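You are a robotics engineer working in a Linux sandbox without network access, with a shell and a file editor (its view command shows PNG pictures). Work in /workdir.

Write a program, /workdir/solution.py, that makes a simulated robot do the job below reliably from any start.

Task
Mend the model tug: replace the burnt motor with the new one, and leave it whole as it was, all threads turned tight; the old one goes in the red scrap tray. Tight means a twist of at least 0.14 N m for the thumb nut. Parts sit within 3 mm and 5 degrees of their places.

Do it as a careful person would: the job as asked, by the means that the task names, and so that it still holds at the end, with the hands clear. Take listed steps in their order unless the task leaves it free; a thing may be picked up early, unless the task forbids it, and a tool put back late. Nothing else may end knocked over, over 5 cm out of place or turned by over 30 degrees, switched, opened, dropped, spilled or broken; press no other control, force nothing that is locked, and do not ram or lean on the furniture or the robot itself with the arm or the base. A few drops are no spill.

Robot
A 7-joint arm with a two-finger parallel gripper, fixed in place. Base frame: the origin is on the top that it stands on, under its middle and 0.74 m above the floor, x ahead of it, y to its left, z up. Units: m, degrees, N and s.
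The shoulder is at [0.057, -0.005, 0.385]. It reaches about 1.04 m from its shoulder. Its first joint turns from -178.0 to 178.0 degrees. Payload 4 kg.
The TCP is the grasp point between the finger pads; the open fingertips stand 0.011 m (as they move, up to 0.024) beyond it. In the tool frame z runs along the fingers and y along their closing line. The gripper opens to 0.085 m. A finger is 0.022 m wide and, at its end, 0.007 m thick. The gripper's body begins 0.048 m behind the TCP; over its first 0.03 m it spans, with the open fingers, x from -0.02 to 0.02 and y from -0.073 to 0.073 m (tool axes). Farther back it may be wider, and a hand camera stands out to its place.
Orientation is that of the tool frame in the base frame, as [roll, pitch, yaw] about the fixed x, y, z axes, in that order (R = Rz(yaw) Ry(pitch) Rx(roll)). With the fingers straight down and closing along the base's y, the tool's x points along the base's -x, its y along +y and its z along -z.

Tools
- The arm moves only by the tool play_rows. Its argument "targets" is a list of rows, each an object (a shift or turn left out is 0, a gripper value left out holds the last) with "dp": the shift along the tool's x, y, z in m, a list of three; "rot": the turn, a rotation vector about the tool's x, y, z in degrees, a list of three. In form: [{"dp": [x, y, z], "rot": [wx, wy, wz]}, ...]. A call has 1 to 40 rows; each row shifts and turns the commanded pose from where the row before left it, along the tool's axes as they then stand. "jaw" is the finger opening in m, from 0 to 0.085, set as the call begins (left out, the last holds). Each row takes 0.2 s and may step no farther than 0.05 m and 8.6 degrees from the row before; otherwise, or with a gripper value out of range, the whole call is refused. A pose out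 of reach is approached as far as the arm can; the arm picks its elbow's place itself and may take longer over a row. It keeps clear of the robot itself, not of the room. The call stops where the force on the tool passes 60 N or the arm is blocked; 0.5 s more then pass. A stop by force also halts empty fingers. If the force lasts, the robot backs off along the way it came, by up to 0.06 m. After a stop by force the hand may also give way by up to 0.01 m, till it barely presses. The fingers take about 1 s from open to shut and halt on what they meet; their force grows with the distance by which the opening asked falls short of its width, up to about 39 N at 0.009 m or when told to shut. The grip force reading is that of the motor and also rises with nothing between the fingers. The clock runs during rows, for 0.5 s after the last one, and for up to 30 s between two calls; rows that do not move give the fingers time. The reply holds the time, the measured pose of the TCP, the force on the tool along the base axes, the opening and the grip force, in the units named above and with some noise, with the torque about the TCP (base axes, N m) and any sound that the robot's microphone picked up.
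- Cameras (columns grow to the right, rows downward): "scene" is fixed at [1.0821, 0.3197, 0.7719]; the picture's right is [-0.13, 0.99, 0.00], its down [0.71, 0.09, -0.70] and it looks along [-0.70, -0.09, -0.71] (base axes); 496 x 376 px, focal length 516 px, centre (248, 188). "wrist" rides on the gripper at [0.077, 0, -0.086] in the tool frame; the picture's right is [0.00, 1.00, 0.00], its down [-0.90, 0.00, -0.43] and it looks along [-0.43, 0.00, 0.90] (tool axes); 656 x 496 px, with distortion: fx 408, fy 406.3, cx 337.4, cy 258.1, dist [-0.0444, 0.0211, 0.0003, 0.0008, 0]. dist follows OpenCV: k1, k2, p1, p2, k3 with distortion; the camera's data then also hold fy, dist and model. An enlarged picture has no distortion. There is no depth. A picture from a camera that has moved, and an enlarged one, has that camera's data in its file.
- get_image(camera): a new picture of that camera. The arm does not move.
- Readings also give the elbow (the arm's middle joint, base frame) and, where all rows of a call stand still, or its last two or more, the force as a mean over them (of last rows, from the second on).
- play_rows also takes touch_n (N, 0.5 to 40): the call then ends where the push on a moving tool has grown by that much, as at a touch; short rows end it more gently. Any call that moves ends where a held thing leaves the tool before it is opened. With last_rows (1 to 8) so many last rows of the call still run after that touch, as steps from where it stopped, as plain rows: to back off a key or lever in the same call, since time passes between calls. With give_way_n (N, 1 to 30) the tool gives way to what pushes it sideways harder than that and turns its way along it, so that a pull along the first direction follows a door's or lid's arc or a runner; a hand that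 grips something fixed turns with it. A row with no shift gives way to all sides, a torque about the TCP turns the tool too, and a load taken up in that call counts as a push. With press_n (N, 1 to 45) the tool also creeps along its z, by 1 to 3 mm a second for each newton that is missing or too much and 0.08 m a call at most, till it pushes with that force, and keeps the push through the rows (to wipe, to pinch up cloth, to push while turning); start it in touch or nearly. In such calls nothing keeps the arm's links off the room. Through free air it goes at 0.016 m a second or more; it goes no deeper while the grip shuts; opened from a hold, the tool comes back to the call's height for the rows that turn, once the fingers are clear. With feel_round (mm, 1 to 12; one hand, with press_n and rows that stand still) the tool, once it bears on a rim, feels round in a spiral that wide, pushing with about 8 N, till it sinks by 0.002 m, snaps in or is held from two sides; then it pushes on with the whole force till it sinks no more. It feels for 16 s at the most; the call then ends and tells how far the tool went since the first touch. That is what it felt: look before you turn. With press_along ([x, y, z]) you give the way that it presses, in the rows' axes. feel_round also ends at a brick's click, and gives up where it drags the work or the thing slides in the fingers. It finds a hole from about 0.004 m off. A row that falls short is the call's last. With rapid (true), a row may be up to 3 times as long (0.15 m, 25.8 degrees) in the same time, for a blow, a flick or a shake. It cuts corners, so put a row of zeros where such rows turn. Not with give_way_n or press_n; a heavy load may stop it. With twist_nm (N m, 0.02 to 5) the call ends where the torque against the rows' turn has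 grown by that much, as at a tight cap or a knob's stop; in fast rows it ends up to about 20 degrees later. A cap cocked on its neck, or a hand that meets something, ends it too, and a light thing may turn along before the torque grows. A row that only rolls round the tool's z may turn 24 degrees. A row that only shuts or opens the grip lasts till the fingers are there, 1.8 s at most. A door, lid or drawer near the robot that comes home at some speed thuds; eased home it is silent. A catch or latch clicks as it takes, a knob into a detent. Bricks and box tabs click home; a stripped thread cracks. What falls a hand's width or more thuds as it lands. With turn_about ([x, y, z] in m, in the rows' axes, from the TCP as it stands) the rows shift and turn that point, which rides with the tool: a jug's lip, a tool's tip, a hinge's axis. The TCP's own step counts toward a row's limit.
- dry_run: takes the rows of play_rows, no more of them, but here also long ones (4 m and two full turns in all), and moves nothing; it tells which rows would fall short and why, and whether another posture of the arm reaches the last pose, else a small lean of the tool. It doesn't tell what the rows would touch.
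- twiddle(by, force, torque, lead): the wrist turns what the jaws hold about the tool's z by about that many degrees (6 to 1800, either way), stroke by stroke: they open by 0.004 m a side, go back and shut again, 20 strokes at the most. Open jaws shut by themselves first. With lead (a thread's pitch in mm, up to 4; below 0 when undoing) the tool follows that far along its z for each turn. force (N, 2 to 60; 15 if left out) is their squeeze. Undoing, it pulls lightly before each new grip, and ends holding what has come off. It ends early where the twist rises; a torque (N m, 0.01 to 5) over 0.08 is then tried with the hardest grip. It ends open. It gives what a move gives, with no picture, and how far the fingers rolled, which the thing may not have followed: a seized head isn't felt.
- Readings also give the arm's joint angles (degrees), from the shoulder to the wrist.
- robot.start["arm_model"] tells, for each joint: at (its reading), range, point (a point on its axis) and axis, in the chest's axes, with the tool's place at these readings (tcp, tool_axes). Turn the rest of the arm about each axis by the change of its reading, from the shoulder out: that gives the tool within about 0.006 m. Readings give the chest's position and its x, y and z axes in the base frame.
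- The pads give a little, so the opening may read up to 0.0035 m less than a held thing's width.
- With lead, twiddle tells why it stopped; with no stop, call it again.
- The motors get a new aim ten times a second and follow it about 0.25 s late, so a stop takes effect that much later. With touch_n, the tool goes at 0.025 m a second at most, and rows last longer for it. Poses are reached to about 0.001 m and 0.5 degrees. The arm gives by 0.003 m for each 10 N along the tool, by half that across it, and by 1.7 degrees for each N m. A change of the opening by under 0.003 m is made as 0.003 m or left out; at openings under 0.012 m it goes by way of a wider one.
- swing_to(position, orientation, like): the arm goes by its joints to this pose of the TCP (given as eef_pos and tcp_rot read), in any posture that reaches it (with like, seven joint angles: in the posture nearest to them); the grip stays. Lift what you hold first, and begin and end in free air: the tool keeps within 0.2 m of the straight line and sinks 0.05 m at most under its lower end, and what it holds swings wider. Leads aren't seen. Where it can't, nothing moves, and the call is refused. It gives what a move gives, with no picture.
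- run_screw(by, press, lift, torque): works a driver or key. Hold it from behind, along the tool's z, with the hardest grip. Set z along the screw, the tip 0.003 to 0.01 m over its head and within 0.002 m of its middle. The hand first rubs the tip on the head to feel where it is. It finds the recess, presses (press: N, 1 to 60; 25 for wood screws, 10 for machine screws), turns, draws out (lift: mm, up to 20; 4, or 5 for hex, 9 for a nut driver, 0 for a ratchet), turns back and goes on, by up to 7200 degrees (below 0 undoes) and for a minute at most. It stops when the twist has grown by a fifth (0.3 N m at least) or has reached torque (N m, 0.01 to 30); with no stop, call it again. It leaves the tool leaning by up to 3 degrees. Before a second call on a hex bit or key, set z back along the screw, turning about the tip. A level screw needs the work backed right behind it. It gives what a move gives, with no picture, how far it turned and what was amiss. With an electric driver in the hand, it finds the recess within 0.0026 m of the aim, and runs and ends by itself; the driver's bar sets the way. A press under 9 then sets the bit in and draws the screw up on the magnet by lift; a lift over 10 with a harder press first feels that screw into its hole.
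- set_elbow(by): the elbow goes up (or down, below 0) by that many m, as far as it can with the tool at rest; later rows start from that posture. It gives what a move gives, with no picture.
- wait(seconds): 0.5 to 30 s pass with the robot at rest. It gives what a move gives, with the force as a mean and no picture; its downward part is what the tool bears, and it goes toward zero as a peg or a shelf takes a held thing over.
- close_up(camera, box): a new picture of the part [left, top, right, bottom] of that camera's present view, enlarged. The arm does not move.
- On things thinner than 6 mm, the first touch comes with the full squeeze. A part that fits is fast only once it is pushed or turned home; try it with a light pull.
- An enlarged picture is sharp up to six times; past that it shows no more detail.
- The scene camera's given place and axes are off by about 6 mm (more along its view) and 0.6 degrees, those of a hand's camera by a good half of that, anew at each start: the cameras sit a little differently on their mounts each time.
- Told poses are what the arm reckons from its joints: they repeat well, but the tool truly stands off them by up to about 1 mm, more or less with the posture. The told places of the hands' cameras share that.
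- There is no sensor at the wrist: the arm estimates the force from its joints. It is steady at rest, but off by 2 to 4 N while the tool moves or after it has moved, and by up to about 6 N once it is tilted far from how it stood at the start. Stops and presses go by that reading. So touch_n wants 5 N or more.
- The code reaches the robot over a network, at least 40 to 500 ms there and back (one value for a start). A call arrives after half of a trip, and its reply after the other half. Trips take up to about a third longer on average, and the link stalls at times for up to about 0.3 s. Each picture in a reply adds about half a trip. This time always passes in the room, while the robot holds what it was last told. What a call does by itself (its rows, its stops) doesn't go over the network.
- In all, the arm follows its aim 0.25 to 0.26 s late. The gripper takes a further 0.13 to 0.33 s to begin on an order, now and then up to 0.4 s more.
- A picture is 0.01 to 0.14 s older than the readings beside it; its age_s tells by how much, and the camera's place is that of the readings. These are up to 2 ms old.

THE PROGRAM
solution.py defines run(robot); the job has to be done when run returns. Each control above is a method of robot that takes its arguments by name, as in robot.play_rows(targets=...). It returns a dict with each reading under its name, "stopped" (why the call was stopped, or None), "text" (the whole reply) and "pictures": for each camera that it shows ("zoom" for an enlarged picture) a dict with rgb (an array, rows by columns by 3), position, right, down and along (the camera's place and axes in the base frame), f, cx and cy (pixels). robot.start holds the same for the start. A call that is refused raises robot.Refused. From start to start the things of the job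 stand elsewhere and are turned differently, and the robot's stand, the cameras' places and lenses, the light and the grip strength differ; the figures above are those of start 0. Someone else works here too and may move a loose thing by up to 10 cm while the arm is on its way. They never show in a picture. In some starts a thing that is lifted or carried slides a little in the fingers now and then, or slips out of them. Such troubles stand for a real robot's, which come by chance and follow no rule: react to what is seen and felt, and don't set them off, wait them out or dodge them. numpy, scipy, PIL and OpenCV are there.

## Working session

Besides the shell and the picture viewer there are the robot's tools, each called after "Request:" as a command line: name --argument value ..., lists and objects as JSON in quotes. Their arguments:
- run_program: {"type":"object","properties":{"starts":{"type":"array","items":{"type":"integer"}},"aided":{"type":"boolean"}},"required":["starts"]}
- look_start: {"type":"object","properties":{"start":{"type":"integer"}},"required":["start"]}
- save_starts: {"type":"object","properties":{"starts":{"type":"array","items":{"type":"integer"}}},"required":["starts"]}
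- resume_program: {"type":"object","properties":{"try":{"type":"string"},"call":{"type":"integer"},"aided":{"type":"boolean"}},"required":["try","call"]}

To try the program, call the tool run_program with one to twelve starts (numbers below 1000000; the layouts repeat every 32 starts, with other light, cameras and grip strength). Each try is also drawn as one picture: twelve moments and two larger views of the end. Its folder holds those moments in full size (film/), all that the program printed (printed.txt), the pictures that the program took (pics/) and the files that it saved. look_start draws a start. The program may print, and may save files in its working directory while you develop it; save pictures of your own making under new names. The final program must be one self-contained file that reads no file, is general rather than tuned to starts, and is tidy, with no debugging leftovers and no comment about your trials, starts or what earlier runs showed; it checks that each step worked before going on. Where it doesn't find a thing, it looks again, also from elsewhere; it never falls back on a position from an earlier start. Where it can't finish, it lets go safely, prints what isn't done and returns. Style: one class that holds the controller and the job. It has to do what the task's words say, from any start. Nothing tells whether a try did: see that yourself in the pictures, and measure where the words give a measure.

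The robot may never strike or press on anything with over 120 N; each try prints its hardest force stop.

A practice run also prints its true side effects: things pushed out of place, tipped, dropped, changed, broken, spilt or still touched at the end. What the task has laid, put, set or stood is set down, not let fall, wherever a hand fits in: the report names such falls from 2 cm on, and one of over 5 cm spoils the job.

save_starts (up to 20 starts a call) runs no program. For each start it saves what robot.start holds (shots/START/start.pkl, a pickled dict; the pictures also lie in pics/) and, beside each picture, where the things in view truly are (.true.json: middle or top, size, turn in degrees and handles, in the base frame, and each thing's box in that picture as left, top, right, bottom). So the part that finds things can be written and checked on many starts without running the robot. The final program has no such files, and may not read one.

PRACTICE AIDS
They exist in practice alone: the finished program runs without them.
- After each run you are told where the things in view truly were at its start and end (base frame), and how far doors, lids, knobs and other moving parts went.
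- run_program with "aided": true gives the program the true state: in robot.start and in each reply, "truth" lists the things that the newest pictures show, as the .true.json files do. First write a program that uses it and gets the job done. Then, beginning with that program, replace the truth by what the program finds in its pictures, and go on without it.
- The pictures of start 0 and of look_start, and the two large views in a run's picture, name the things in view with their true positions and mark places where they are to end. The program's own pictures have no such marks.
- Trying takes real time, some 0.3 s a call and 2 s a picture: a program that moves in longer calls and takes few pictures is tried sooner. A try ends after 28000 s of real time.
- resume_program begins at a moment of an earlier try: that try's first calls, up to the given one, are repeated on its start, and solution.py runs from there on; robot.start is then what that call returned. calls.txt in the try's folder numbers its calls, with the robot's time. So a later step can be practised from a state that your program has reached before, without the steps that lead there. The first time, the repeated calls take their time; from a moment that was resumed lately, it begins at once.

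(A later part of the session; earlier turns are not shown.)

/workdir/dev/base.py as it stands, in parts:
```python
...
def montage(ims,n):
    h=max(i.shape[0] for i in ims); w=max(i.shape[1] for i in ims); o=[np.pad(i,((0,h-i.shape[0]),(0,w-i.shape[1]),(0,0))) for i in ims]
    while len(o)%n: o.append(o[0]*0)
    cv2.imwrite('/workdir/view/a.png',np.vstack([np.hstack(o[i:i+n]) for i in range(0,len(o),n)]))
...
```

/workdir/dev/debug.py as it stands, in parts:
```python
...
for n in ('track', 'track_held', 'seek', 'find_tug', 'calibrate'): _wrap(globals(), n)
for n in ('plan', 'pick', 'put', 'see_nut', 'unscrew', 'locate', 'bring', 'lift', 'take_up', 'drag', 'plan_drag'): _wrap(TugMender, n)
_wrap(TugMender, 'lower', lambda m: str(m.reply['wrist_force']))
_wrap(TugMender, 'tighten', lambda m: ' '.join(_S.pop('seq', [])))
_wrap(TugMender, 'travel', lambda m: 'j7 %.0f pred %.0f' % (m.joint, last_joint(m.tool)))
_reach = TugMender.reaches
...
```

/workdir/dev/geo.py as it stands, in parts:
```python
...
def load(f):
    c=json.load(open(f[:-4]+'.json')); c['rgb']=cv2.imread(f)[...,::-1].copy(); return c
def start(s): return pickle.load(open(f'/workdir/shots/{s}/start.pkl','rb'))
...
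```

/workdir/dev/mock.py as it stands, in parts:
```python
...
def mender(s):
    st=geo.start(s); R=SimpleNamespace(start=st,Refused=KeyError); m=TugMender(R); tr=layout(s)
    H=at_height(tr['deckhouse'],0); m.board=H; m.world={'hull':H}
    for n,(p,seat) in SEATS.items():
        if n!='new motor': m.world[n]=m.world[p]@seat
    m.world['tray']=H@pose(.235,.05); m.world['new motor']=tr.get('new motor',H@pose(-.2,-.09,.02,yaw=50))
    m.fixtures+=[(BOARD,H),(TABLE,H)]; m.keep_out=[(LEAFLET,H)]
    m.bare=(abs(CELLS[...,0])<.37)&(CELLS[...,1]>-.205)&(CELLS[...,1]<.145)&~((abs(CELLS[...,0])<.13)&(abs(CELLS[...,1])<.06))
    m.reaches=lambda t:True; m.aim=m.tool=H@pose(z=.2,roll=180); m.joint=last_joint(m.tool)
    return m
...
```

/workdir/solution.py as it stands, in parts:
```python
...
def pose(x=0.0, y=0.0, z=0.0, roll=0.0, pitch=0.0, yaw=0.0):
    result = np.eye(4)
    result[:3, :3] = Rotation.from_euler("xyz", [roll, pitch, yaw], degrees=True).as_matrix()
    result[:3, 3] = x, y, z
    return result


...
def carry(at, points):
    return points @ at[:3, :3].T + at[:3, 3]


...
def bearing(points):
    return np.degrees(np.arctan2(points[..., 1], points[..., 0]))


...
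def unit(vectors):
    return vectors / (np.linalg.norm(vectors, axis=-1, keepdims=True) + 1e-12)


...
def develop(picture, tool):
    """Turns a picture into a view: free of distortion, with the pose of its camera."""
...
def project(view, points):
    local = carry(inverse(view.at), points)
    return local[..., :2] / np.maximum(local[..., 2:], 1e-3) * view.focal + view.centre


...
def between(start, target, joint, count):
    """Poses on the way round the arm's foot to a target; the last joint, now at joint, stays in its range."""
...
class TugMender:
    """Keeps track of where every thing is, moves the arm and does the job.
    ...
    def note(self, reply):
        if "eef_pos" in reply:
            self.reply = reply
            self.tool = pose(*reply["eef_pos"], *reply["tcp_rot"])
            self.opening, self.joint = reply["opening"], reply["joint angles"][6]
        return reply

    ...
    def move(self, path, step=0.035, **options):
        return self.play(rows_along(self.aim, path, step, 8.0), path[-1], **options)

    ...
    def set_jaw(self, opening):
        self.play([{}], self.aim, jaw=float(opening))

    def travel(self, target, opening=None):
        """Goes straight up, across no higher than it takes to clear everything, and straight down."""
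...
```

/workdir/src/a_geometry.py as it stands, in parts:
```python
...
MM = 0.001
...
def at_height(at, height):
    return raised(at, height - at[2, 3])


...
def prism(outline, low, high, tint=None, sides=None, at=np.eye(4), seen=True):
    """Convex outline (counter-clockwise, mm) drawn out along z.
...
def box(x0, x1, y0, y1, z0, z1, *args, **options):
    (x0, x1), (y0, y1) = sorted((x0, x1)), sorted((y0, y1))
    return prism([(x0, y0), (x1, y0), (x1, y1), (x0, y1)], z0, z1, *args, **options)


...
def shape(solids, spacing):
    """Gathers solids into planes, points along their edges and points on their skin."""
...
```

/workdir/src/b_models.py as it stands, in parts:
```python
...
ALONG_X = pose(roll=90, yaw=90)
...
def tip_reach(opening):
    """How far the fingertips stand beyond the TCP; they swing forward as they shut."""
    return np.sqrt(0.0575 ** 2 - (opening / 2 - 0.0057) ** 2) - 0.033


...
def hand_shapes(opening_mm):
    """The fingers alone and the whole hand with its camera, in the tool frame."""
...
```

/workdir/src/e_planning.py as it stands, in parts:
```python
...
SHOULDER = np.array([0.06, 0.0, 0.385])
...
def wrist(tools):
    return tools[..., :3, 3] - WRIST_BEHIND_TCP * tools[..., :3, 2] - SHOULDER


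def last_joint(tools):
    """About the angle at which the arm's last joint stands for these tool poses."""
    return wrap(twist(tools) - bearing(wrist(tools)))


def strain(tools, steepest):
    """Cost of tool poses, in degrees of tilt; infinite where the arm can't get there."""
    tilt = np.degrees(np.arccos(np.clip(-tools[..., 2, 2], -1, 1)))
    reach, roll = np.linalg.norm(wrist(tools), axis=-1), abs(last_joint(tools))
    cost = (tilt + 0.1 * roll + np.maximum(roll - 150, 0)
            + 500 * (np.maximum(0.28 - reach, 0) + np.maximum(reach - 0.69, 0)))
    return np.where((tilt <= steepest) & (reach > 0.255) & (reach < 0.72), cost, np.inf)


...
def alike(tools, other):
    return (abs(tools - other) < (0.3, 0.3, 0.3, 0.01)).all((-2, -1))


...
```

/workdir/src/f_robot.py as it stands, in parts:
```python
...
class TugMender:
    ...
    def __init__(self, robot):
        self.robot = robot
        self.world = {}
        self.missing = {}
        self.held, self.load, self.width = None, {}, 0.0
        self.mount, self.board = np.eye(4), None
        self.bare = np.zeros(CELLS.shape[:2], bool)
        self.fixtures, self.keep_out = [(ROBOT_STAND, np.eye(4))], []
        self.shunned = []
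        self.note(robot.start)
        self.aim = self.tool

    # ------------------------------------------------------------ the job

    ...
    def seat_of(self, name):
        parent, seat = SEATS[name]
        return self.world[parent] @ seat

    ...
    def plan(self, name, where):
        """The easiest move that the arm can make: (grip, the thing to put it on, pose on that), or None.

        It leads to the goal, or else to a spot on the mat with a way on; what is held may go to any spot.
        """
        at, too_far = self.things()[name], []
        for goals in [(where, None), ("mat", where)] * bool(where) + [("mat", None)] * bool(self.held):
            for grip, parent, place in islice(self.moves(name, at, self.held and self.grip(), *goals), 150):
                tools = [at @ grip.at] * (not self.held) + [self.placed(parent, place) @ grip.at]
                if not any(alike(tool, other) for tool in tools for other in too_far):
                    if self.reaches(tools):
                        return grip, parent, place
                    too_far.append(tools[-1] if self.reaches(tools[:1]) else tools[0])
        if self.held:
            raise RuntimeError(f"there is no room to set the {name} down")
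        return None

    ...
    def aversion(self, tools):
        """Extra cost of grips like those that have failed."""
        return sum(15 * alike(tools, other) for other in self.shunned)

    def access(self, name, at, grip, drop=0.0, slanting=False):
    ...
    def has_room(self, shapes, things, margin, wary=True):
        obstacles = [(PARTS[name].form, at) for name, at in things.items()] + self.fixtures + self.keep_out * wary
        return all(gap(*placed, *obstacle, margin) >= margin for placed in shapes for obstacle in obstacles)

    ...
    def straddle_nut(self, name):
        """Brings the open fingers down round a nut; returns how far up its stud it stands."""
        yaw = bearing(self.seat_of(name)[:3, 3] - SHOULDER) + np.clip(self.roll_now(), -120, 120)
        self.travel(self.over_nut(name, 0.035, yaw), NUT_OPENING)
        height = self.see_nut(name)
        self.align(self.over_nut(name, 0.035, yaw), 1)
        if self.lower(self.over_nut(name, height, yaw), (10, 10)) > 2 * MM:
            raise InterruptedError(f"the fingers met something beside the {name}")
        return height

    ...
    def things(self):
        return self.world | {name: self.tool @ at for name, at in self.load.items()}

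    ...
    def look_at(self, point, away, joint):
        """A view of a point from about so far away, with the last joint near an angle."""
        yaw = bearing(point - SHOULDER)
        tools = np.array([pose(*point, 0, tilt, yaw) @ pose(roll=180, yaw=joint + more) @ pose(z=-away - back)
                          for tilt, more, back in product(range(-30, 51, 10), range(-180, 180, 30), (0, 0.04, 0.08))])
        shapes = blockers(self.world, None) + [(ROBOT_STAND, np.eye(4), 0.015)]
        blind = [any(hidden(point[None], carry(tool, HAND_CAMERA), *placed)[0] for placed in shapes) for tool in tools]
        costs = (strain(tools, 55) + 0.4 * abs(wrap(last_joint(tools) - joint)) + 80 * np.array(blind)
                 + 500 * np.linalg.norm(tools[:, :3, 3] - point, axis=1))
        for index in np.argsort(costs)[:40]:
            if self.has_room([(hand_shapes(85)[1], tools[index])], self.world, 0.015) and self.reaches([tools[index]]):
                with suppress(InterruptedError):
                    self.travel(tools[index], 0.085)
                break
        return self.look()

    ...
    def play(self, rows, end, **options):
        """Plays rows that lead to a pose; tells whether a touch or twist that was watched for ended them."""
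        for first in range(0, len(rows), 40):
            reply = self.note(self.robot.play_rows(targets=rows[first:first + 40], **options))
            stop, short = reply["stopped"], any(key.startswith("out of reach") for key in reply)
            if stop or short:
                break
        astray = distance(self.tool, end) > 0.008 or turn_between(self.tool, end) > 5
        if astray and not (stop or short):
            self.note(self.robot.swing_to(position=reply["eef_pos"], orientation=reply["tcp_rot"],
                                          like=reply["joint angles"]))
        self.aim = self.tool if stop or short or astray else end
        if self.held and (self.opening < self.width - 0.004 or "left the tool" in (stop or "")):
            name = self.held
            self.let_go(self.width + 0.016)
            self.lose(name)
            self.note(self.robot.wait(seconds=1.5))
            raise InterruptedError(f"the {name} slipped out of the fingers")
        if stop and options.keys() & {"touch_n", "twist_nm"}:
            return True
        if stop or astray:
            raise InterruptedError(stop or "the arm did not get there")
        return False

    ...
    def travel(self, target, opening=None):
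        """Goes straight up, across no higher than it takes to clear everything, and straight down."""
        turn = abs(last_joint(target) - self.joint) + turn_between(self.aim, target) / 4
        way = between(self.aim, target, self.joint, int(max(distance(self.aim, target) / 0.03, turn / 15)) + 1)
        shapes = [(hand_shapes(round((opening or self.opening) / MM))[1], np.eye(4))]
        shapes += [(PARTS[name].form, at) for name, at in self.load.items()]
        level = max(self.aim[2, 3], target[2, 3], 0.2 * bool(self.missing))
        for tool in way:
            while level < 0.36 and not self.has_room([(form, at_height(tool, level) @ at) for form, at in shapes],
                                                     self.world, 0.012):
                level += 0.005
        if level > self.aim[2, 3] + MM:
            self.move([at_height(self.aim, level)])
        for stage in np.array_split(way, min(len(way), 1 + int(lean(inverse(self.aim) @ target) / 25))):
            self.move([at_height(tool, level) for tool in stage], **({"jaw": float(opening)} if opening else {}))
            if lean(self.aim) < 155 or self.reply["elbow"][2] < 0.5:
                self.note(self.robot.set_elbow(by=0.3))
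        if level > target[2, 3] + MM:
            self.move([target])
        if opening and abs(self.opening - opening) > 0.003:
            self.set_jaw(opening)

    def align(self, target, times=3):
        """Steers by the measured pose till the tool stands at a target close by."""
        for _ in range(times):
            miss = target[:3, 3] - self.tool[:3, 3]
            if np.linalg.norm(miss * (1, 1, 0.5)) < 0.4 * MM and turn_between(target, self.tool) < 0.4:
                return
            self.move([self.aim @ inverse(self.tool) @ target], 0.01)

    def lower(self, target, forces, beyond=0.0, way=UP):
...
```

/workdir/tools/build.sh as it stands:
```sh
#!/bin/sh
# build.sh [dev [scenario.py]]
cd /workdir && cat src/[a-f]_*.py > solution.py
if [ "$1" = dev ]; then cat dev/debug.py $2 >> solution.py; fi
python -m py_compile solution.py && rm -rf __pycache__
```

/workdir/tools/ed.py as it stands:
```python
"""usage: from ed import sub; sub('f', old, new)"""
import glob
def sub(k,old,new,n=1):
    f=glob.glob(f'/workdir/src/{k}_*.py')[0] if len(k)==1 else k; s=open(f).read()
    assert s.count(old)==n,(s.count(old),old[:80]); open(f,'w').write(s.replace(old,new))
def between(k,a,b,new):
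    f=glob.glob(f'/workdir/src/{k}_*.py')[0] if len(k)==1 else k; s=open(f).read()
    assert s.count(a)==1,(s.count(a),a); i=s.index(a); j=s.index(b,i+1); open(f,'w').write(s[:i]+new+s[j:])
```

```bash
cd /workdir && cat > /tmp/probe.py <<'E'
import pickle
def run(robot):
    m=TugMender(robot); out=[]
    def show(t):
        r=m.reply; print(t,r['t'],r['eef_pos'],r['tcp_rot'],r['joint angles'],r['stopped'])
    sc=develop(robot.start['pictures']['scene'],m.tool); eye=sc.at[:3,3]
    p=np.array([0.55,0.15,0.38]); d=unit(eye-p); yaw=bearing(d)
    for extra in (0,90):
        at=pose(*p,0,-30,yaw)@pose(roll=180,yaw=extra)
        m.travel(at)
        for o in (0.085,0.037,0.0):
            m.set_jaw(o); m.set_jaw(o)
            u,v=project(sc,carry(m.tool,np.array([0,0,-0.07])))
            r=robot.close_up(camera='scene',box=[int(u-95),int(v-95),int(u+95),int(v+95)])
            out.append((r['pictures']['zoom'],m.tool,m.opening))
    pickle.dump(out,open('hand.pkl','wb'))
    home=pose(0.5,0,0.32,roll=180)
    m.travel(home); show('home')
    def swing(at,like):
        try:
            m.note(robot.swing_to(position=at[:3,3].tolist(),orientation=Rotation.from_matrix(at[:3,:3]).as_euler('xyz',degrees=True).tolist(),like=like)); m.aim=m.tool; show('swung')
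        except robot.Refused as e: print('refused',e)
    swing(home,[0,22,0,90,0,68,0])
    swing(home,[0,22,20,90,160,-68,-160])
    swing(home,[0,22,0,90,0,68,0])
    tilted=pose(0.65,0,0.4,0,-55)@pose(roll=180)
    m.travel(tilted); show('tilted')
    swing(tilted,[0,22,20,90,160,-15,-160])
    m.move(between(m.aim,home,0,10)); show('back')
    swing(home,[0,22,0,90,0,68,0])
E
cat src/[a-f]_*.py /tmp/probe.py > solution.py
```

```text
(no output)
```

Request:
run_program --starts '[0]' --aided true

```text
start 0: the program crashed; ended at 10 s after 7 calls; force stops 0; side effects: none; picture: runs/032_start0/film.png
truly, at the start (base frame, m): new motor middle [0.313, 0.251, 0.02], turned -167.0 degrees; tug deckhouse middle [0.462, 0.26, 0.102], turned 45.0 degrees; tug wheelhouse middle [0.486, 0.284, 0.143], turned 45.0 degrees; yellow funnel middle [0.44, 0.238, 0.143], turned 45.0 degrees; tug tray top [0.592, 0.461, 0.014], turned 45.0 degrees; tug hull middle [0.462, 0.26, 0.062], turned 45.0 degrees; tug repair board middle [0.483, 0.238, 0.005], turned 45.0 degrees
truly, at the end (base frame, m): new motor middle [0.313, 0.251, 0.02], turned -167.0 degrees; tug deckhouse middle [0.462, 0.26, 0.102], turned 45.0 degrees; tug wheelhouse middle [0.486, 0.284, 0.143], turned 45.0 degrees; yellow funnel middle [0.44, 0.238, 0.143], turned 45.0 degrees; tug tray top [0.592, 0.461, 0.014], turned 45.0 degrees; tug hull middle [0.462, 0.26, 0.062], turned 45.0 degrees; tug repair board middle [0.483, 0.238, 0.005], turned 45.0 degrees
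Traceback (most recent call last):
  File "solution.py", line 1762, in run
    r=robot.close_up(camera='scene',box=[int(u-95),int(v-95),int(u+95),int(v+95)])
Refused: -53 is not a number from 0 to 376
```

```bash
cd /workdir && sed -i 's/p=np.array(\[0.55,0.15,0.38\])/p=eye+0.62*sc.at[:3,2]/' /tmp/probe.py && cat src/[a-f]_*.py /tmp/probe.py > solution.py
```

```text
(no output)
```

Request:
run_program --starts '[0]' --aided true

```text
start 0: the program ran to its end; ended at 77 s after 39 calls; force stops 0; side effects: none; picture: runs/033_start0/film.png
truly, at the start (base frame, m): new motor middle [0.313, 0.251, 0.02], turned -167.0 degrees; tug deckhouse middle [0.462, 0.26, 0.102], turned 45.0 degrees; tug wheelhouse middle [0.486, 0.284, 0.143], turned 45.0 degrees; yellow funnel middle [0.44, 0.238, 0.143], turned 45.0 degrees; tug tray top [0.592, 0.461, 0.014], turned 45.0 degrees; tug hull middle [0.462, 0.26, 0.062], turned 45.0 degrees; tug repair board middle [0.483, 0.238, 0.005], turned 45.0 degrees
truly, at the end (base frame, m): new motor middle [0.313, 0.251, 0.02], turned -167.0 degrees; tug deckhouse middle [0.462, 0.26, 0.102], turned 45.0 degrees; tug wheelhouse middle [0.486, 0.284, 0.143], turned 45.0 degrees; yellow funnel middle [0.44, 0.238, 0.143], turned 45.0 degrees; tug tray top [0.592, 0.461, 0.014], turned 45.0 degrees; tug hull middle [0.462, 0.26, 0.062], turned 45.0 degrees; tug repair board middle [0.483, 0.238, 0.005], turned 45.0 degrees
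home 35.1 [0.4995, 0.0003, 0.3198] [179.9, 0.1, -0.1] [-3.2, 22.6, -4.3, 94.7, 1.9, 62.8, -1.7] None
swung 36.0 [0.4995, 0.0003, 0.32] [179.9, 0.0, -0.1] [-3.2, 22.6, -4.3, 94.8, 1.9, 62.8, -1.7] None
swung 46.2 [0.4999, 0.0001, 0.3195] [-179.9, -0.3, 0.1] [17.3, 23.0, 24.6, 95.8, 169.4, -63.2, -169.5] None
refused it found no way there; nothing moved
tilted 57.4 [0.6507, -0.0003, 0.3992] [179.8, -54.7, 0.3] [21.2, 15.3, 26.4, 118.7, 44.5, -10.8, -46.8] None
swung 63.6 [0.6498, -0.0002, 0.3997] [-180.0, -55.1, -0.1] [-15.7, 15.9, -19.2, 117.9, 147.6, 9.8, -145.4] None
back 66.5 [0.5001, -0.0006, 0.3209] [179.8, 0.1, -0.1] [39.5, 31.6, 61.2, 96.0, 151.0, -70.2, -151.7] None
swung 76.6 [0.4998, 0.0001, 0.3198] [-180.0, 0.1, -0.1] [-4.3, 22.8, -5.8, 94.6, 2.6, 62.9, -2.4] None
```

```bash
cd /workdir && PYTHONPATH=tools python - <<'E'
from ed import *
between('b','''    w, tip = opening_mm / 2''','''    body = [''','''    w, tip = opening_mm / 2, tip_reach(opening_mm * MM) / MM
    swing = np.arcsin(37 / 57.5) - np.arcsin((w - 5.5) / 57.5) - 0.12
    y, z = 30.6 + 31.7 * np.cos(swing), 31.7 * np.sin(swing) - 83.5
    fingers = []
    for at in (ALONG_X, pose(yaw=180) @ ALONG_X):
        fingers += [box(w, w + 7.3, tip - 38, tip, -11, 11, at=at),
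                    prism([(w + 2, tip - 45), (w + 17, tip - 45), (w + 16, tip - 26), (w + 13, tip - 18),
                           (w + 2, tip - 18)], -8, 8, at=at),
                    prism([(w, tip - 58), (w + 31, tip - 58), (w + 31, tip - 47), (w + 15, tip - 38),
                           (w, tip - 38)], -14, 14, at=at),
                    prism([(6, -95), (30, -95), (w + 16, tip - 48), (w, tip - 50)], -20, 20, at=at),
                    prism([(30, -95), (y + 4, z - 9), (y + 8, z), (w + 33, tip - 49), (w + 20, tip - 46)],
                          -14, 14, at=at)]
''')
E
sed -n '/^def hand_shapes/,/^def part/p' src/b_models.py | tail -9
cat > /tmp/v.py <<'E'
exec(open('/workdir/dev/base.py').read())
ims=[]
for pic,T,o in pickle.load(open('runs/033_start0/hand.pkl','rb')):
    v=develop(pic,T); im=np.ascontiguousarray(np.clip((pic['rgb'][...,::-1]/255.)**0.5*255,0,255).astype(np.uint8)); sc=600/im.shape[1]; im=cv2.resize(im,None,fx=sc,fy=sc,interpolation=cv2.INTER_AREA)
    for c in hand_shapes(round(o*1000))[1].corners:
        p=(project(v,carry(T,c))*sc).astype(np.int32); cv2.polylines(im,[cv2.convexHull(p)],True,(255,0,255),1)
    ims.append(im[:520,50:550])
montage(ims,3)
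E
python /tmp/v.py
```

```text
                    prism([(30, -95), (y + 4, z - 9), (y + 8, z), (w + 33, tip - 49), (w + 20, tip - 46)],
                          -14, 14, at=at)]
    body = [box(-20, 20, -30, 30, -70, -48), box(-38, 38, -43, 43, -160, -70), box(60, 102, -22, 22, -122, -78),
            box(-55, 86, -45, 45, -165, -120), box(-56, -30, -30, 30, -127, -88),
            prism(circle(48, corners=8), -360, -165)]
    return shape(fingers, 8), shape(fingers + body, 8)


def part(solids, spacing, cues, twins=(np.eye(4),), rests=((0, 0),), pinches=()):
```

View /workdir/view/a.png

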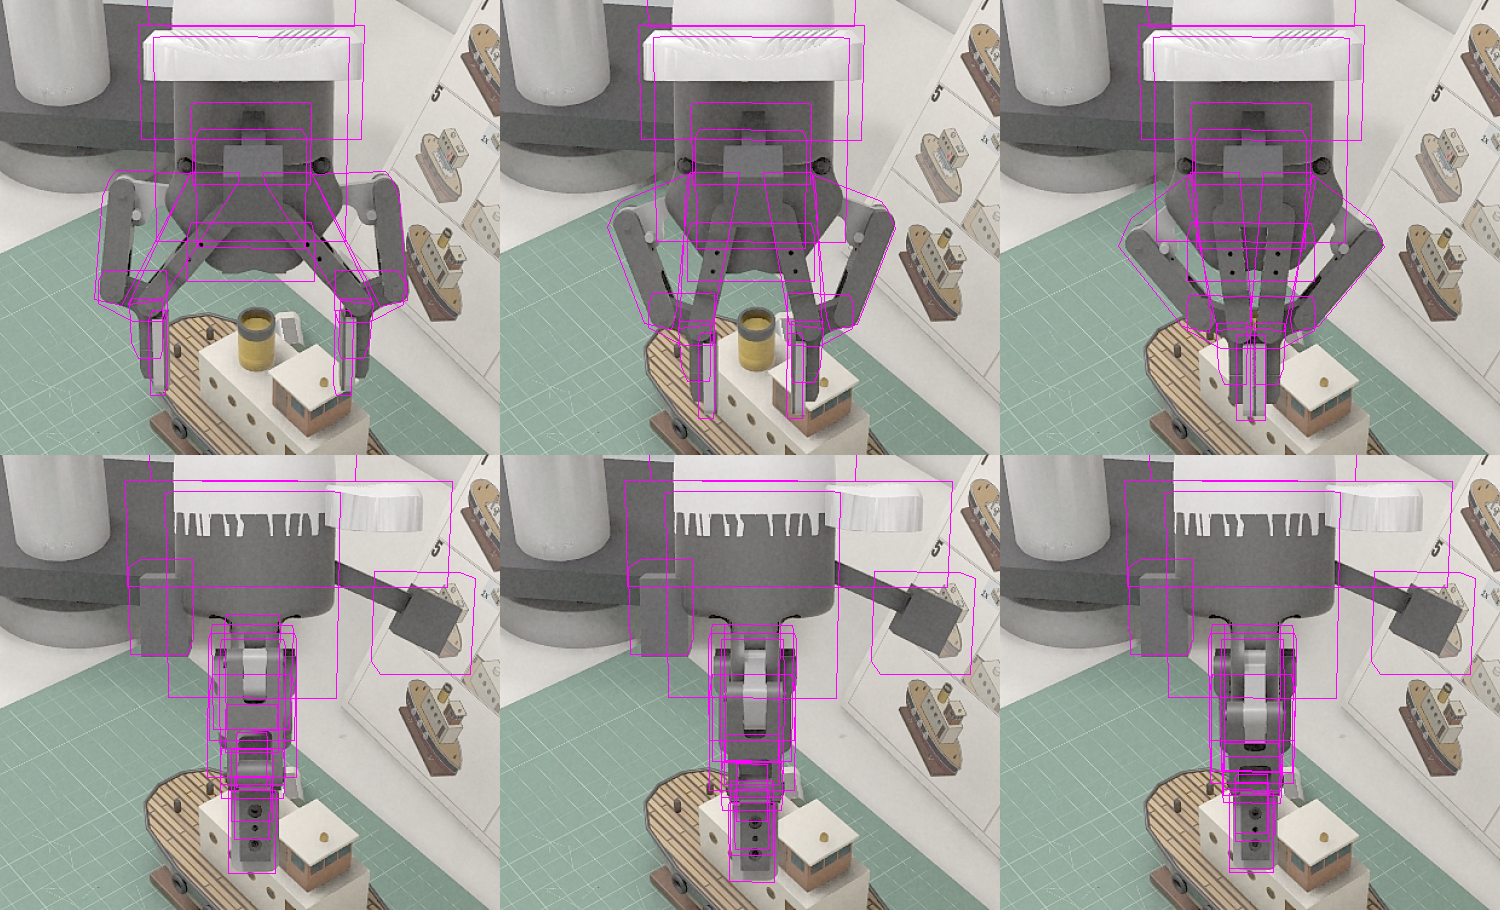

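```bash
cd /workdir && PYTHONPATH=tools python - <<'E'
from ed import *
# travel level
between('f','''        for tool in way:
            while level < 0.36''','''        if level > self.aim[2, 3] + MM:''','''        for tool in way:
            level = next((z for z in np.arange(level, 0.28, 0.005) if self.has_room(
                [(form, at_height(tool, z) @ at) for form, at in shapes], self.world, 0.012)), level)
''')
sub('f','''            self.move([self.aim @ inverse(self.tool) @ target], 0.01)
''','''            self.aim = self.tool
            self.move([target], 0.01)
''')
sub('f','''        return sum(15 * alike(tools, other) for other in self.shunned)
''','''        failures = sum(alike(tools, other) for other in self.shunned)
        return np.where(failures < 3, 15 * failures, np.inf)
''')
sub('f','''            self.note(self.robot.swing_to(position=reply["eef_pos"], orientation=reply["tcp_rot"],
                                          like=reply["joint angles"]))
''','''            self.swing(self.tool, reply["joint angles"])
''')
sub('f','''    def align(self, target''','''    def swing(self, target, like):
        """Goes to a pose by the joints, into a posture like some angles; tells whether there was a way."""
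        turn = Rotation.from_matrix(target[:3, :3]).as_euler("xyz", degrees=True)
        with suppress(self.robot.Refused):
            self.note(self.robot.swing_to(position=target[:3, 3].tolist(), orientation=turn.tolist(), like=like))
            self.aim = self.tool
            return True
        return False

    def unwind(self):
        """Swings the arm back into its plain posture, high over the tug, if its wrist has turned over."""
        if abs(self.reply["joint angles"][4]) > 100:
            with suppress(InterruptedError):
                self.move([at_height(self.aim, 0.4)])
            heading = float(bearing(self.board[:3, 3] - SHOULDER))
            for tilt, yaw in product((0, 30, 55), (0, 60, -60)):
                home = pose(*SHOULDER, yaw=heading) @ pose(0.44 + 0.0027 * tilt, 0, 0.015, 0, -tilt) @ pose(roll=180, yaw=yaw)
                if self.swing(home, [heading, 20, 0, 100, 0, 60 - tilt, yaw]):
                    return

    def align(self, target''')
sub('f','''        at, too_far = self.things()[name], []
''','''        self.unwind()
        at, too_far = self.things()[name], []
''')
sub('f','''        yaw = bearing(point - SHOULDER)
        tools =''','''        self.unwind()
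        yaw = bearing(point - SHOULDER)
        tools =''')
sub('f','''        yaw = bearing(self.seat_of(name)[:3, 3] - SHOULDER) + np.clip''','''        self.unwind()
        yaw = bearing(self.seat_of(name)[:3, 3] - SHOULDER) + np.clip''')
sub('e','''def strain(tools, steepest):
    """Cost of tool poses, in degrees of tilt; infinite where the arm can't get there."""
    tilt = np.degrees(np.arccos(np.clip(-tools[..., 2, 2], -1, 1)))
    reach, roll = np.linalg.norm(wrist(tools), axis=-1), abs(last_joint(tools))
    cost = (tilt + 0.1 * roll + np.maximum(roll - 150, 0)
''','''def strain(tools, steepest):
    """Cost of tool poses, in degrees of tilt; infinite where the arm can't get there."""
    tilt = np.degrees(np.arccos(np.clip(-tools[..., 2, 2], -1, 1)))
    reach, roll = np.linalg.norm(wrist(tools), axis=-1), abs(last_joint(tools))
    cost = (tilt + 2 * np.maximum(tilt - 46, 0) + 0.1 * roll + np.maximum(roll - 150, 0)
''')
E
sed -i 's/m.reaches=lambda t:True;/m.reaches=lambda t:True; m.unwind=lambda:None;/' dev/mock.py
sed -i "s/'drag', 'plan_drag'):/'drag', 'plan_drag', 'swing'):/; s/'j7 %.0f pred %.0f' % (m.joint, last_joint(m.tool))/'j3 %.0f j5 %.0f j6 %.0f j7 %.0f pred %.0f' % (*[m.reply['joint angles'][k] for k in (2,4,5,6)], last_joint(m.tool))/" dev/debug.py
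tools/build.sh && time python dev/mock.py "
for s in range(0,32,1):
    m=mender(s); out=[]; t=time.time()
    ok=all(bring(m,n,w,out) for n,w in JOB)
    if not ok or len(out)!=10 or ' c0 t0/0' not in out[5]: print(s,ok,len(out),'%.0fs'%(time.time()-t),' | '.join(o for o in out if 'new m' in o or 'drag' in o),flush=True)
"; python dev/t_drops.py "fore nut" 1 30 3 | cut -c1-260
```

```text
3 True 10 2s new m>hull w24 c14 t24/24 j-156/5
5 True 10 1s new m>hull w24 c0 t8/8 j150/6
6 True 10 1s new m>hull w24 c0 t8/8 j0/-173
7 True 11 6s new m>(-40 110 20|0) w51 c20 t0/0 j72/75 5s | new m>hull w24 c0 t0/0 j-14/0
8 True 10 1s new m>hull w24 c0 t8/8 j41/15
10 True 11 3s new m>(-80 110 20|0) w51 c20 t0/0 j74/89 3s | new m>hull w24 c0 t0/0 j-1/12
11 True 10 1s new m>hull w24 c0 t8/8 j62/5
14 True 10 2s new m>hull w24 c9 t16/16 j-138/10
17 True 11 4s new m>(-50 110 20|0) w51 c20 t0/0 j-70/89 3s | new m>hull w24 c0 t0/0 j-1/12
21 True 10 1s new m>hull w24 c0 t8/8 j56/6
26 True 10 1s new m>hull w24 c0 t8/8 j-27/5
27 True 11 3s new m>(-10 110 20|0) w51 c20 t0/0 j114/-93 2s | new m>hull w24 c0 t0/0 j-3/9
29 True 11 2s new m>(-40 110 20|0) w51 c20 t0/0 j80/-93 2s | new m>hull w24 c0 t0/0 j-3/9
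25 (-120 45 20|48) yaw -24 STUCK 4s
2 (75 -83 17|180) yaw -169 fore >(70 110 17|180) w21 c7 t0/0 j-70/-10 | fore >(-110 110 21|90) w21 c24 t45/45 j-40/0 2s | fore >(-190 100 17|0) w21 c23 t35/58 j167/100 | fore >hull w21 c0 t0/0 j-2/-1
11 (-42 -54 20|48) yaw -31 STUCK 3s
14 (-101 44 17|180) yaw -157 STUCK 5s
13 (-72 -50 21|90) yaw -180 STUCK 4s
fore nut 26 of 30 time [1.54 4.48 6.72]
real	0m45.668s
user	0m55.038s
sys	0m0.223s
```

```bash
cd /workdir
tools/build.sh dev && cp -r src /tmp/src_034
```

```text
(no output)
```

Request:
run_program --starts '[131,155,167,177,200,206,211,222]' --aided true

```text
start 131: the program ran to its end; ended at 882 s after 567 calls; force stops 0; side effects: none; picture: runs/034_start131/film.png
truly, at the start (base frame, m): new motor middle [0.164, 0.242, 0.02], turned -78.0 degrees; tug deckhouse middle [0.093, 0.51, 0.102], turned 90.0 degrees; tug wheelhouse middle [0.093, 0.544, 0.143], turned 90.0 degrees; yellow funnel middle [0.093, 0.48, 0.143], turned 90.0 degrees; tug tray top [0.043, 0.745, 0.014], turned 90.0 degrees; tug hull middle [0.093, 0.51, 0.062], turned 90.0 degrees; tug repair board middle [0.123, 0.51, 0.005], turned 90.0 degrees; leaflet middle [-0.211, 0.519, 0.133], turned 87.0 degrees
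truly, at the end (base frame, m): tug deckhouse middle [0.093, 0.51, 0.102], turned 90.0 degrees; tug wheelhouse middle [0.093, 0.544, 0.143], turned 90.0 degrees; yellow funnel middle [0.093, 0.48, 0.143], turned 90.0 degrees; burnt motor middle [0.043, 0.741, 0.024], turned 90.0 degrees; tug tray top [0.043, 0.745, 0.014], turned 90.0 degrees; tug hull middle [0.093, 0.51, 0.062], turned 90.0 degrees; tug repair board middle [0.123, 0.51, 0.005], turned 90.0 degrees; red scrap tray middle [0.043, 0.745, 0.021], turned 90.0 degrees; leaflet middle [-0.211, 0.519, 0.133], turned 87.0 degrees
The tug is mended.
t 881.8 pics 90

start 155: the program ran to its end; ended at 1118 s after 670 calls; force stops 0; side effects: none; picture: runs/034_start155/film.png
truly, at the start (base frame, m): new motor middle [0.047, 0.501, 0.02], turned -65.0 degrees; tug deckhouse middle [0.143, 0.51, 0.102], turned 90.0 degrees; tug wheelhouse middle [0.143, 0.544, 0.143], turned 90.0 degrees; yellow funnel middle [0.143, 0.48, 0.143], turned 90.0 degrees; tug tray top [0.093, 0.745, 0.014], turned 90.0 degrees; leaflet middle [-0.154, 0.486, 0.133], turned 98.0 degrees; tug hull middle [0.143, 0.51, 0.062], turned 90.0 degrees; tug repair board middle [0.173, 0.51, 0.005], turned 90.0 degrees; red scrap tray middle [0.093, 0.745, 0.021], turned 90.0 degrees
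truly, at the end (base frame, m): tug deckhouse middle [0.143, 0.511, 0.102], turned 90.0 degrees; tug wheelhouse middle [0.143, 0.545, 0.143], turned 90.0 degrees; yellow funnel middle [0.143, 0.481, 0.143], turned 148.0 degrees; burnt motor middle [0.093, 0.741, 0.024], turned 90.0 degrees; tug tray top [0.093, 0.745, 0.014], turned 90.0 degrees; tug hull middle [0.143, 0.51, 0.062], turned 90.0 degrees; tug repair board middle [0.173, 0.51, 0.005], turned 90.0 degrees; leaflet middle [-0.154, 0.486, 0.133], turned 98.0 degrees; red scrap tray middle [0.093, 0.745, 0.021], turned 90.0 degrees
Trying again: the deckhouse slipped out of the fingers.
The tug is mended.
t 1117.6 pics 107

start 167: the program ran to its end; ended at 925 s after 592 calls; force stops 0; side effects: none; picture: runs/034_start167/film.png
truly, at the start (base frame, m): new motor middle [0.285, 0.375, 0.02], turned 41.0 degrees; tug deckhouse middle [0.391, 0.33, 0.102], turned 45.0 degrees; tug wheelhouse middle [0.415, 0.354, 0.143], turned 45.0 degrees; yellow funnel middle [0.37, 0.309, 0.143], turned 45.0 degrees; tug tray top [0.522, 0.532, 0.014], turned 45.0 degrees; tug hull middle [0.391, 0.33, 0.062], turned 45.0 degrees; leaflet middle [0.187, 0.542, 0.133], turned 41.0 degrees; tug repair board middle [0.412, 0.309, 0.005], turned 45.0 degrees; red scrap tray middle [0.522, 0.532, 0.021], turned 45.0 degrees
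truly, at the end (base frame, m): tug deckhouse middle [0.391, 0.331, 0.102], turned 45.0 degrees; tug wheelhouse middle [0.415, 0.355, 0.143], turned 45.0 degrees; yellow funnel middle [0.37, 0.309, 0.143], turned 45.0 degrees; burnt motor middle [0.517, 0.528, 0.024], turned 45.0 degrees; tug hull middle [0.391, 0.331, 0.062], turned 45.0 degrees; tug repair board middle [0.412, 0.309, 0.005], turned 45.0 degrees; leaflet middle [0.187, 0.542, 0.133], turned 41.0 degrees; red scrap tray middle [0.522, 0.532, 0.021], turned 45.0 degrees
The tug is mended.
t 925.2 pics 94

start 177: the program ran to its end; ended at 919 s after 582 calls; force stops 0; side effects: none; picture: runs/034_start177/film.png
truly, at the start (base frame, m): new motor middle [0.357, 0.298, 0.02], turned -115.0 degrees; tug deckhouse middle [0.462, 0.26, 0.102], turned 45.0 degrees; tug wheelhouse middle [0.486, 0.284, 0.143], turned 45.0 degrees; yellow funnel middle [0.44, 0.238, 0.143], turned 45.0 degrees; tug tray top [0.592, 0.461, 0.014], turned 45.0 degrees; leaflet middle [0.324, 0.509, 0.133], turned 41.0 degrees
truly, at the end (base frame, m): tug deckhouse middle [0.464, 0.259, 0.102], turned 46.0 degrees; tug wheelhouse middle [0.488, 0.284, 0.143], turned 46.0 degrees; yellow funnel middle [0.443, 0.238, 0.143], turned 46.0 degrees; burnt motor middle [0.59, 0.459, 0.024], turned 45.0 degrees; tug tray top [0.593, 0.462, 0.014], turned 45.0 degrees; tug hull middle [0.463, 0.259, 0.062], turned 46.0 degrees; tug repair board middle [0.483, 0.239, 0.005], turned 45.0 degrees; red scrap tray middle [0.593, 0.462, 0.021], turned 45.0 degrees; leaflet middle [0.324, 0.509, 0.133], turned 41.0 degrees
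The tug is mended.
t 919.4 pics 95

start 200: the program ran to its end; ended at 850 s after 559 calls; force stops 0; side effects: none; picture: runs/034_start200/film.png
truly, at the start (base frame, m): new motor middle [0.046, -0.235, 0.02], turned -44.0 degrees; tug deckhouse middle [0.295, -0.426, 0.102], turned -45.0 degrees; tug wheelhouse middle [0.319, -0.45, 0.143], turned -45.0 degrees; yellow funnel middle [0.274, -0.405, 0.143], turned -45.0 degrees; tug tray top [0.496, -0.557, 0.014], turned -45.0 degrees; tug hull middle [0.295, -0.426, 0.062], turned -45.0 degrees; tug repair board middle [0.274, -0.448, 0.005], turned -45.0 degrees
truly, at the end (base frame, m): tug deckhouse middle [0.293, -0.428, 0.102], turned -44.0 degrees; tug wheelhouse middle [0.318, -0.451, 0.143], turned -44.0 degrees; yellow funnel middle [0.272, -0.407, 0.143], turned -44.0 degrees; burnt motor middle [0.494, -0.557, 0.024], turned -45.0 degrees; tug tray top [0.496, -0.557, 0.014], turned -45.0 degrees; tug hull middle [0.293, -0.427, 0.062], turned -44.0 degrees; tug repair board middle [0.273, -0.448, 0.005], turned -45.0 degrees; leaflet middle [0.527, -0.277, 0.133], turned -41.0 degrees; red scrap tray middle [0.496, -0.557, 0.021], turned -45.0 degrees
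The tug is mended.
t 850.1 pics 90

start 206: the program ran to its end; ended at 925 s after 596 calls; force stops 0; side effects: none; picture: runs/034_start206/film.png
truly, at the start (base frame, m): new motor middle [0.49, 0.142, 0.02], turned -128.0 degrees; tug deckhouse middle [0.462, 0.26, 0.102], turned 45.0 degrees; tug wheelhouse middle [0.486, 0.284, 0.143], turned 45.0 degrees; yellow funnel middle [0.44, 0.238, 0.143], turned 45.0 degrees; tug tray top [0.592, 0.461, 0.014], turned 45.0 degrees; leaflet middle [0.272, 0.489, 0.133], turned 42.0 degrees; tug hull middle [0.462, 0.26, 0.062], turned 45.0 degrees
truly, at the end (base frame, m): tug deckhouse middle [0.462, 0.259, 0.102], turned 46.0 degrees; tug wheelhouse middle [0.486, 0.284, 0.143], turned 46.0 degrees; yellow funnel middle [0.442, 0.238, 0.143], turned 46.0 degrees; burnt motor middle [0.589, 0.458, 0.024], turned 45.0 degrees; tug tray top [0.593, 0.462, 0.014], turned 45.0 degrees; tug hull middle [0.463, 0.259, 0.062], turned 45.0 degrees; tug repair board middle [0.483, 0.239, 0.005], turned 45.0 degrees; leaflet middle [0.272, 0.489, 0.133], turned 42.0 degrees; red scrap tray middle [0.593, 0.462, 0.021], turned 45.0 degrees
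The tug is mended.
t 924.7 pics 99

start 211: the program ran to its end; ended at 860 s after 555 calls; force stops 0; side effects: none; picture: runs/034_start211/film.png
truly, at the start (base frame, m): new motor middle [0.051, 0.317, 0.02], turned -31.0 degrees; tug deckhouse middle [0.143, 0.51, 0.102], turned 90.0 degrees; tug wheelhouse middle [0.143, 0.544, 0.143], turned 90.0 degrees; yellow funnel middle [0.143, 0.48, 0.143], turned 90.0 degrees; tug tray top [0.093, 0.745, 0.014], turned 90.0 degrees; leaflet middle [-0.138, 0.48, 0.133], turned 91.0 degrees; tug hull middle [0.143, 0.51, 0.062], turned 90.0 degrees; tug repair board middle [0.173, 0.51, 0.005], turned 90.0 degrees
truly, at the end (base frame, m): tug deckhouse middle [0.144, 0.51, 0.102], turned 90.0 degrees; tug wheelhouse middle [0.144, 0.544, 0.143], turned 90.0 degrees; yellow funnel middle [0.144, 0.48, 0.143], turned 90.0 degrees; burnt motor middle [0.093, 0.741, 0.024], turned 90.0 degrees; tug tray top [0.093, 0.745, 0.014], turned 90.0 degrees; tug hull middle [0.144, 0.51, 0.062], turned 90.0 degrees; tug repair board middle [0.173, 0.51, 0.005], turned 90.0 degrees; leaflet middle [-0.138, 0.48, 0.133], turned 91.0 degrees; red scrap tray middle [0.093, 0.745, 0.021], turned 90.0 degrees
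The tug is mended.
t 859.8 pics 90

start 222: the program ran to its end; ended at 904 s after 566 calls; force stops 0; side effects: none; picture: runs/034_start222/film.png
truly, at the start (base frame, m): new motor middle [0.361, 0.082, 0.02], turned -34.0 degrees; tug deckhouse middle [0.462, 0.26, 0.102], turned 45.0 degrees; tug wheelhouse middle [0.486, 0.284, 0.143], turned 45.0 degrees; yellow funnel middle [0.44, 0.238, 0.143], turned 45.0 degrees; tug hull middle [0.462, 0.26, 0.062], turned 45.0 degrees; tug repair board middle [0.483, 0.238, 0.005], turned 45.0 degrees
truly, at the end (base frame, m): tug deckhouse middle [0.462, 0.26, 0.102], turned 45.0 degrees; tug wheelhouse middle [0.486, 0.284, 0.143], turned 45.0 degrees; yellow funnel middle [0.441, 0.239, 0.143], turned 45.0 degrees; burnt motor middle [0.59, 0.459, 0.024], turned 45.0 degrees; tug tray top [0.593, 0.461, 0.014], turned 45.0 degrees; tug hull middle [0.462, 0.26, 0.062], turned 45.0 degrees; tug repair board middle [0.483, 0.239, 0.005], turned 45.0 degrees; red scrap tray middle [0.593, 0.461, 0.021], turned 45.0 degrees; leaflet middle [0.25, 0.482, 0.133], turned 48.0 degrees
The tug is mended.
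t 904.4 pics 90
```

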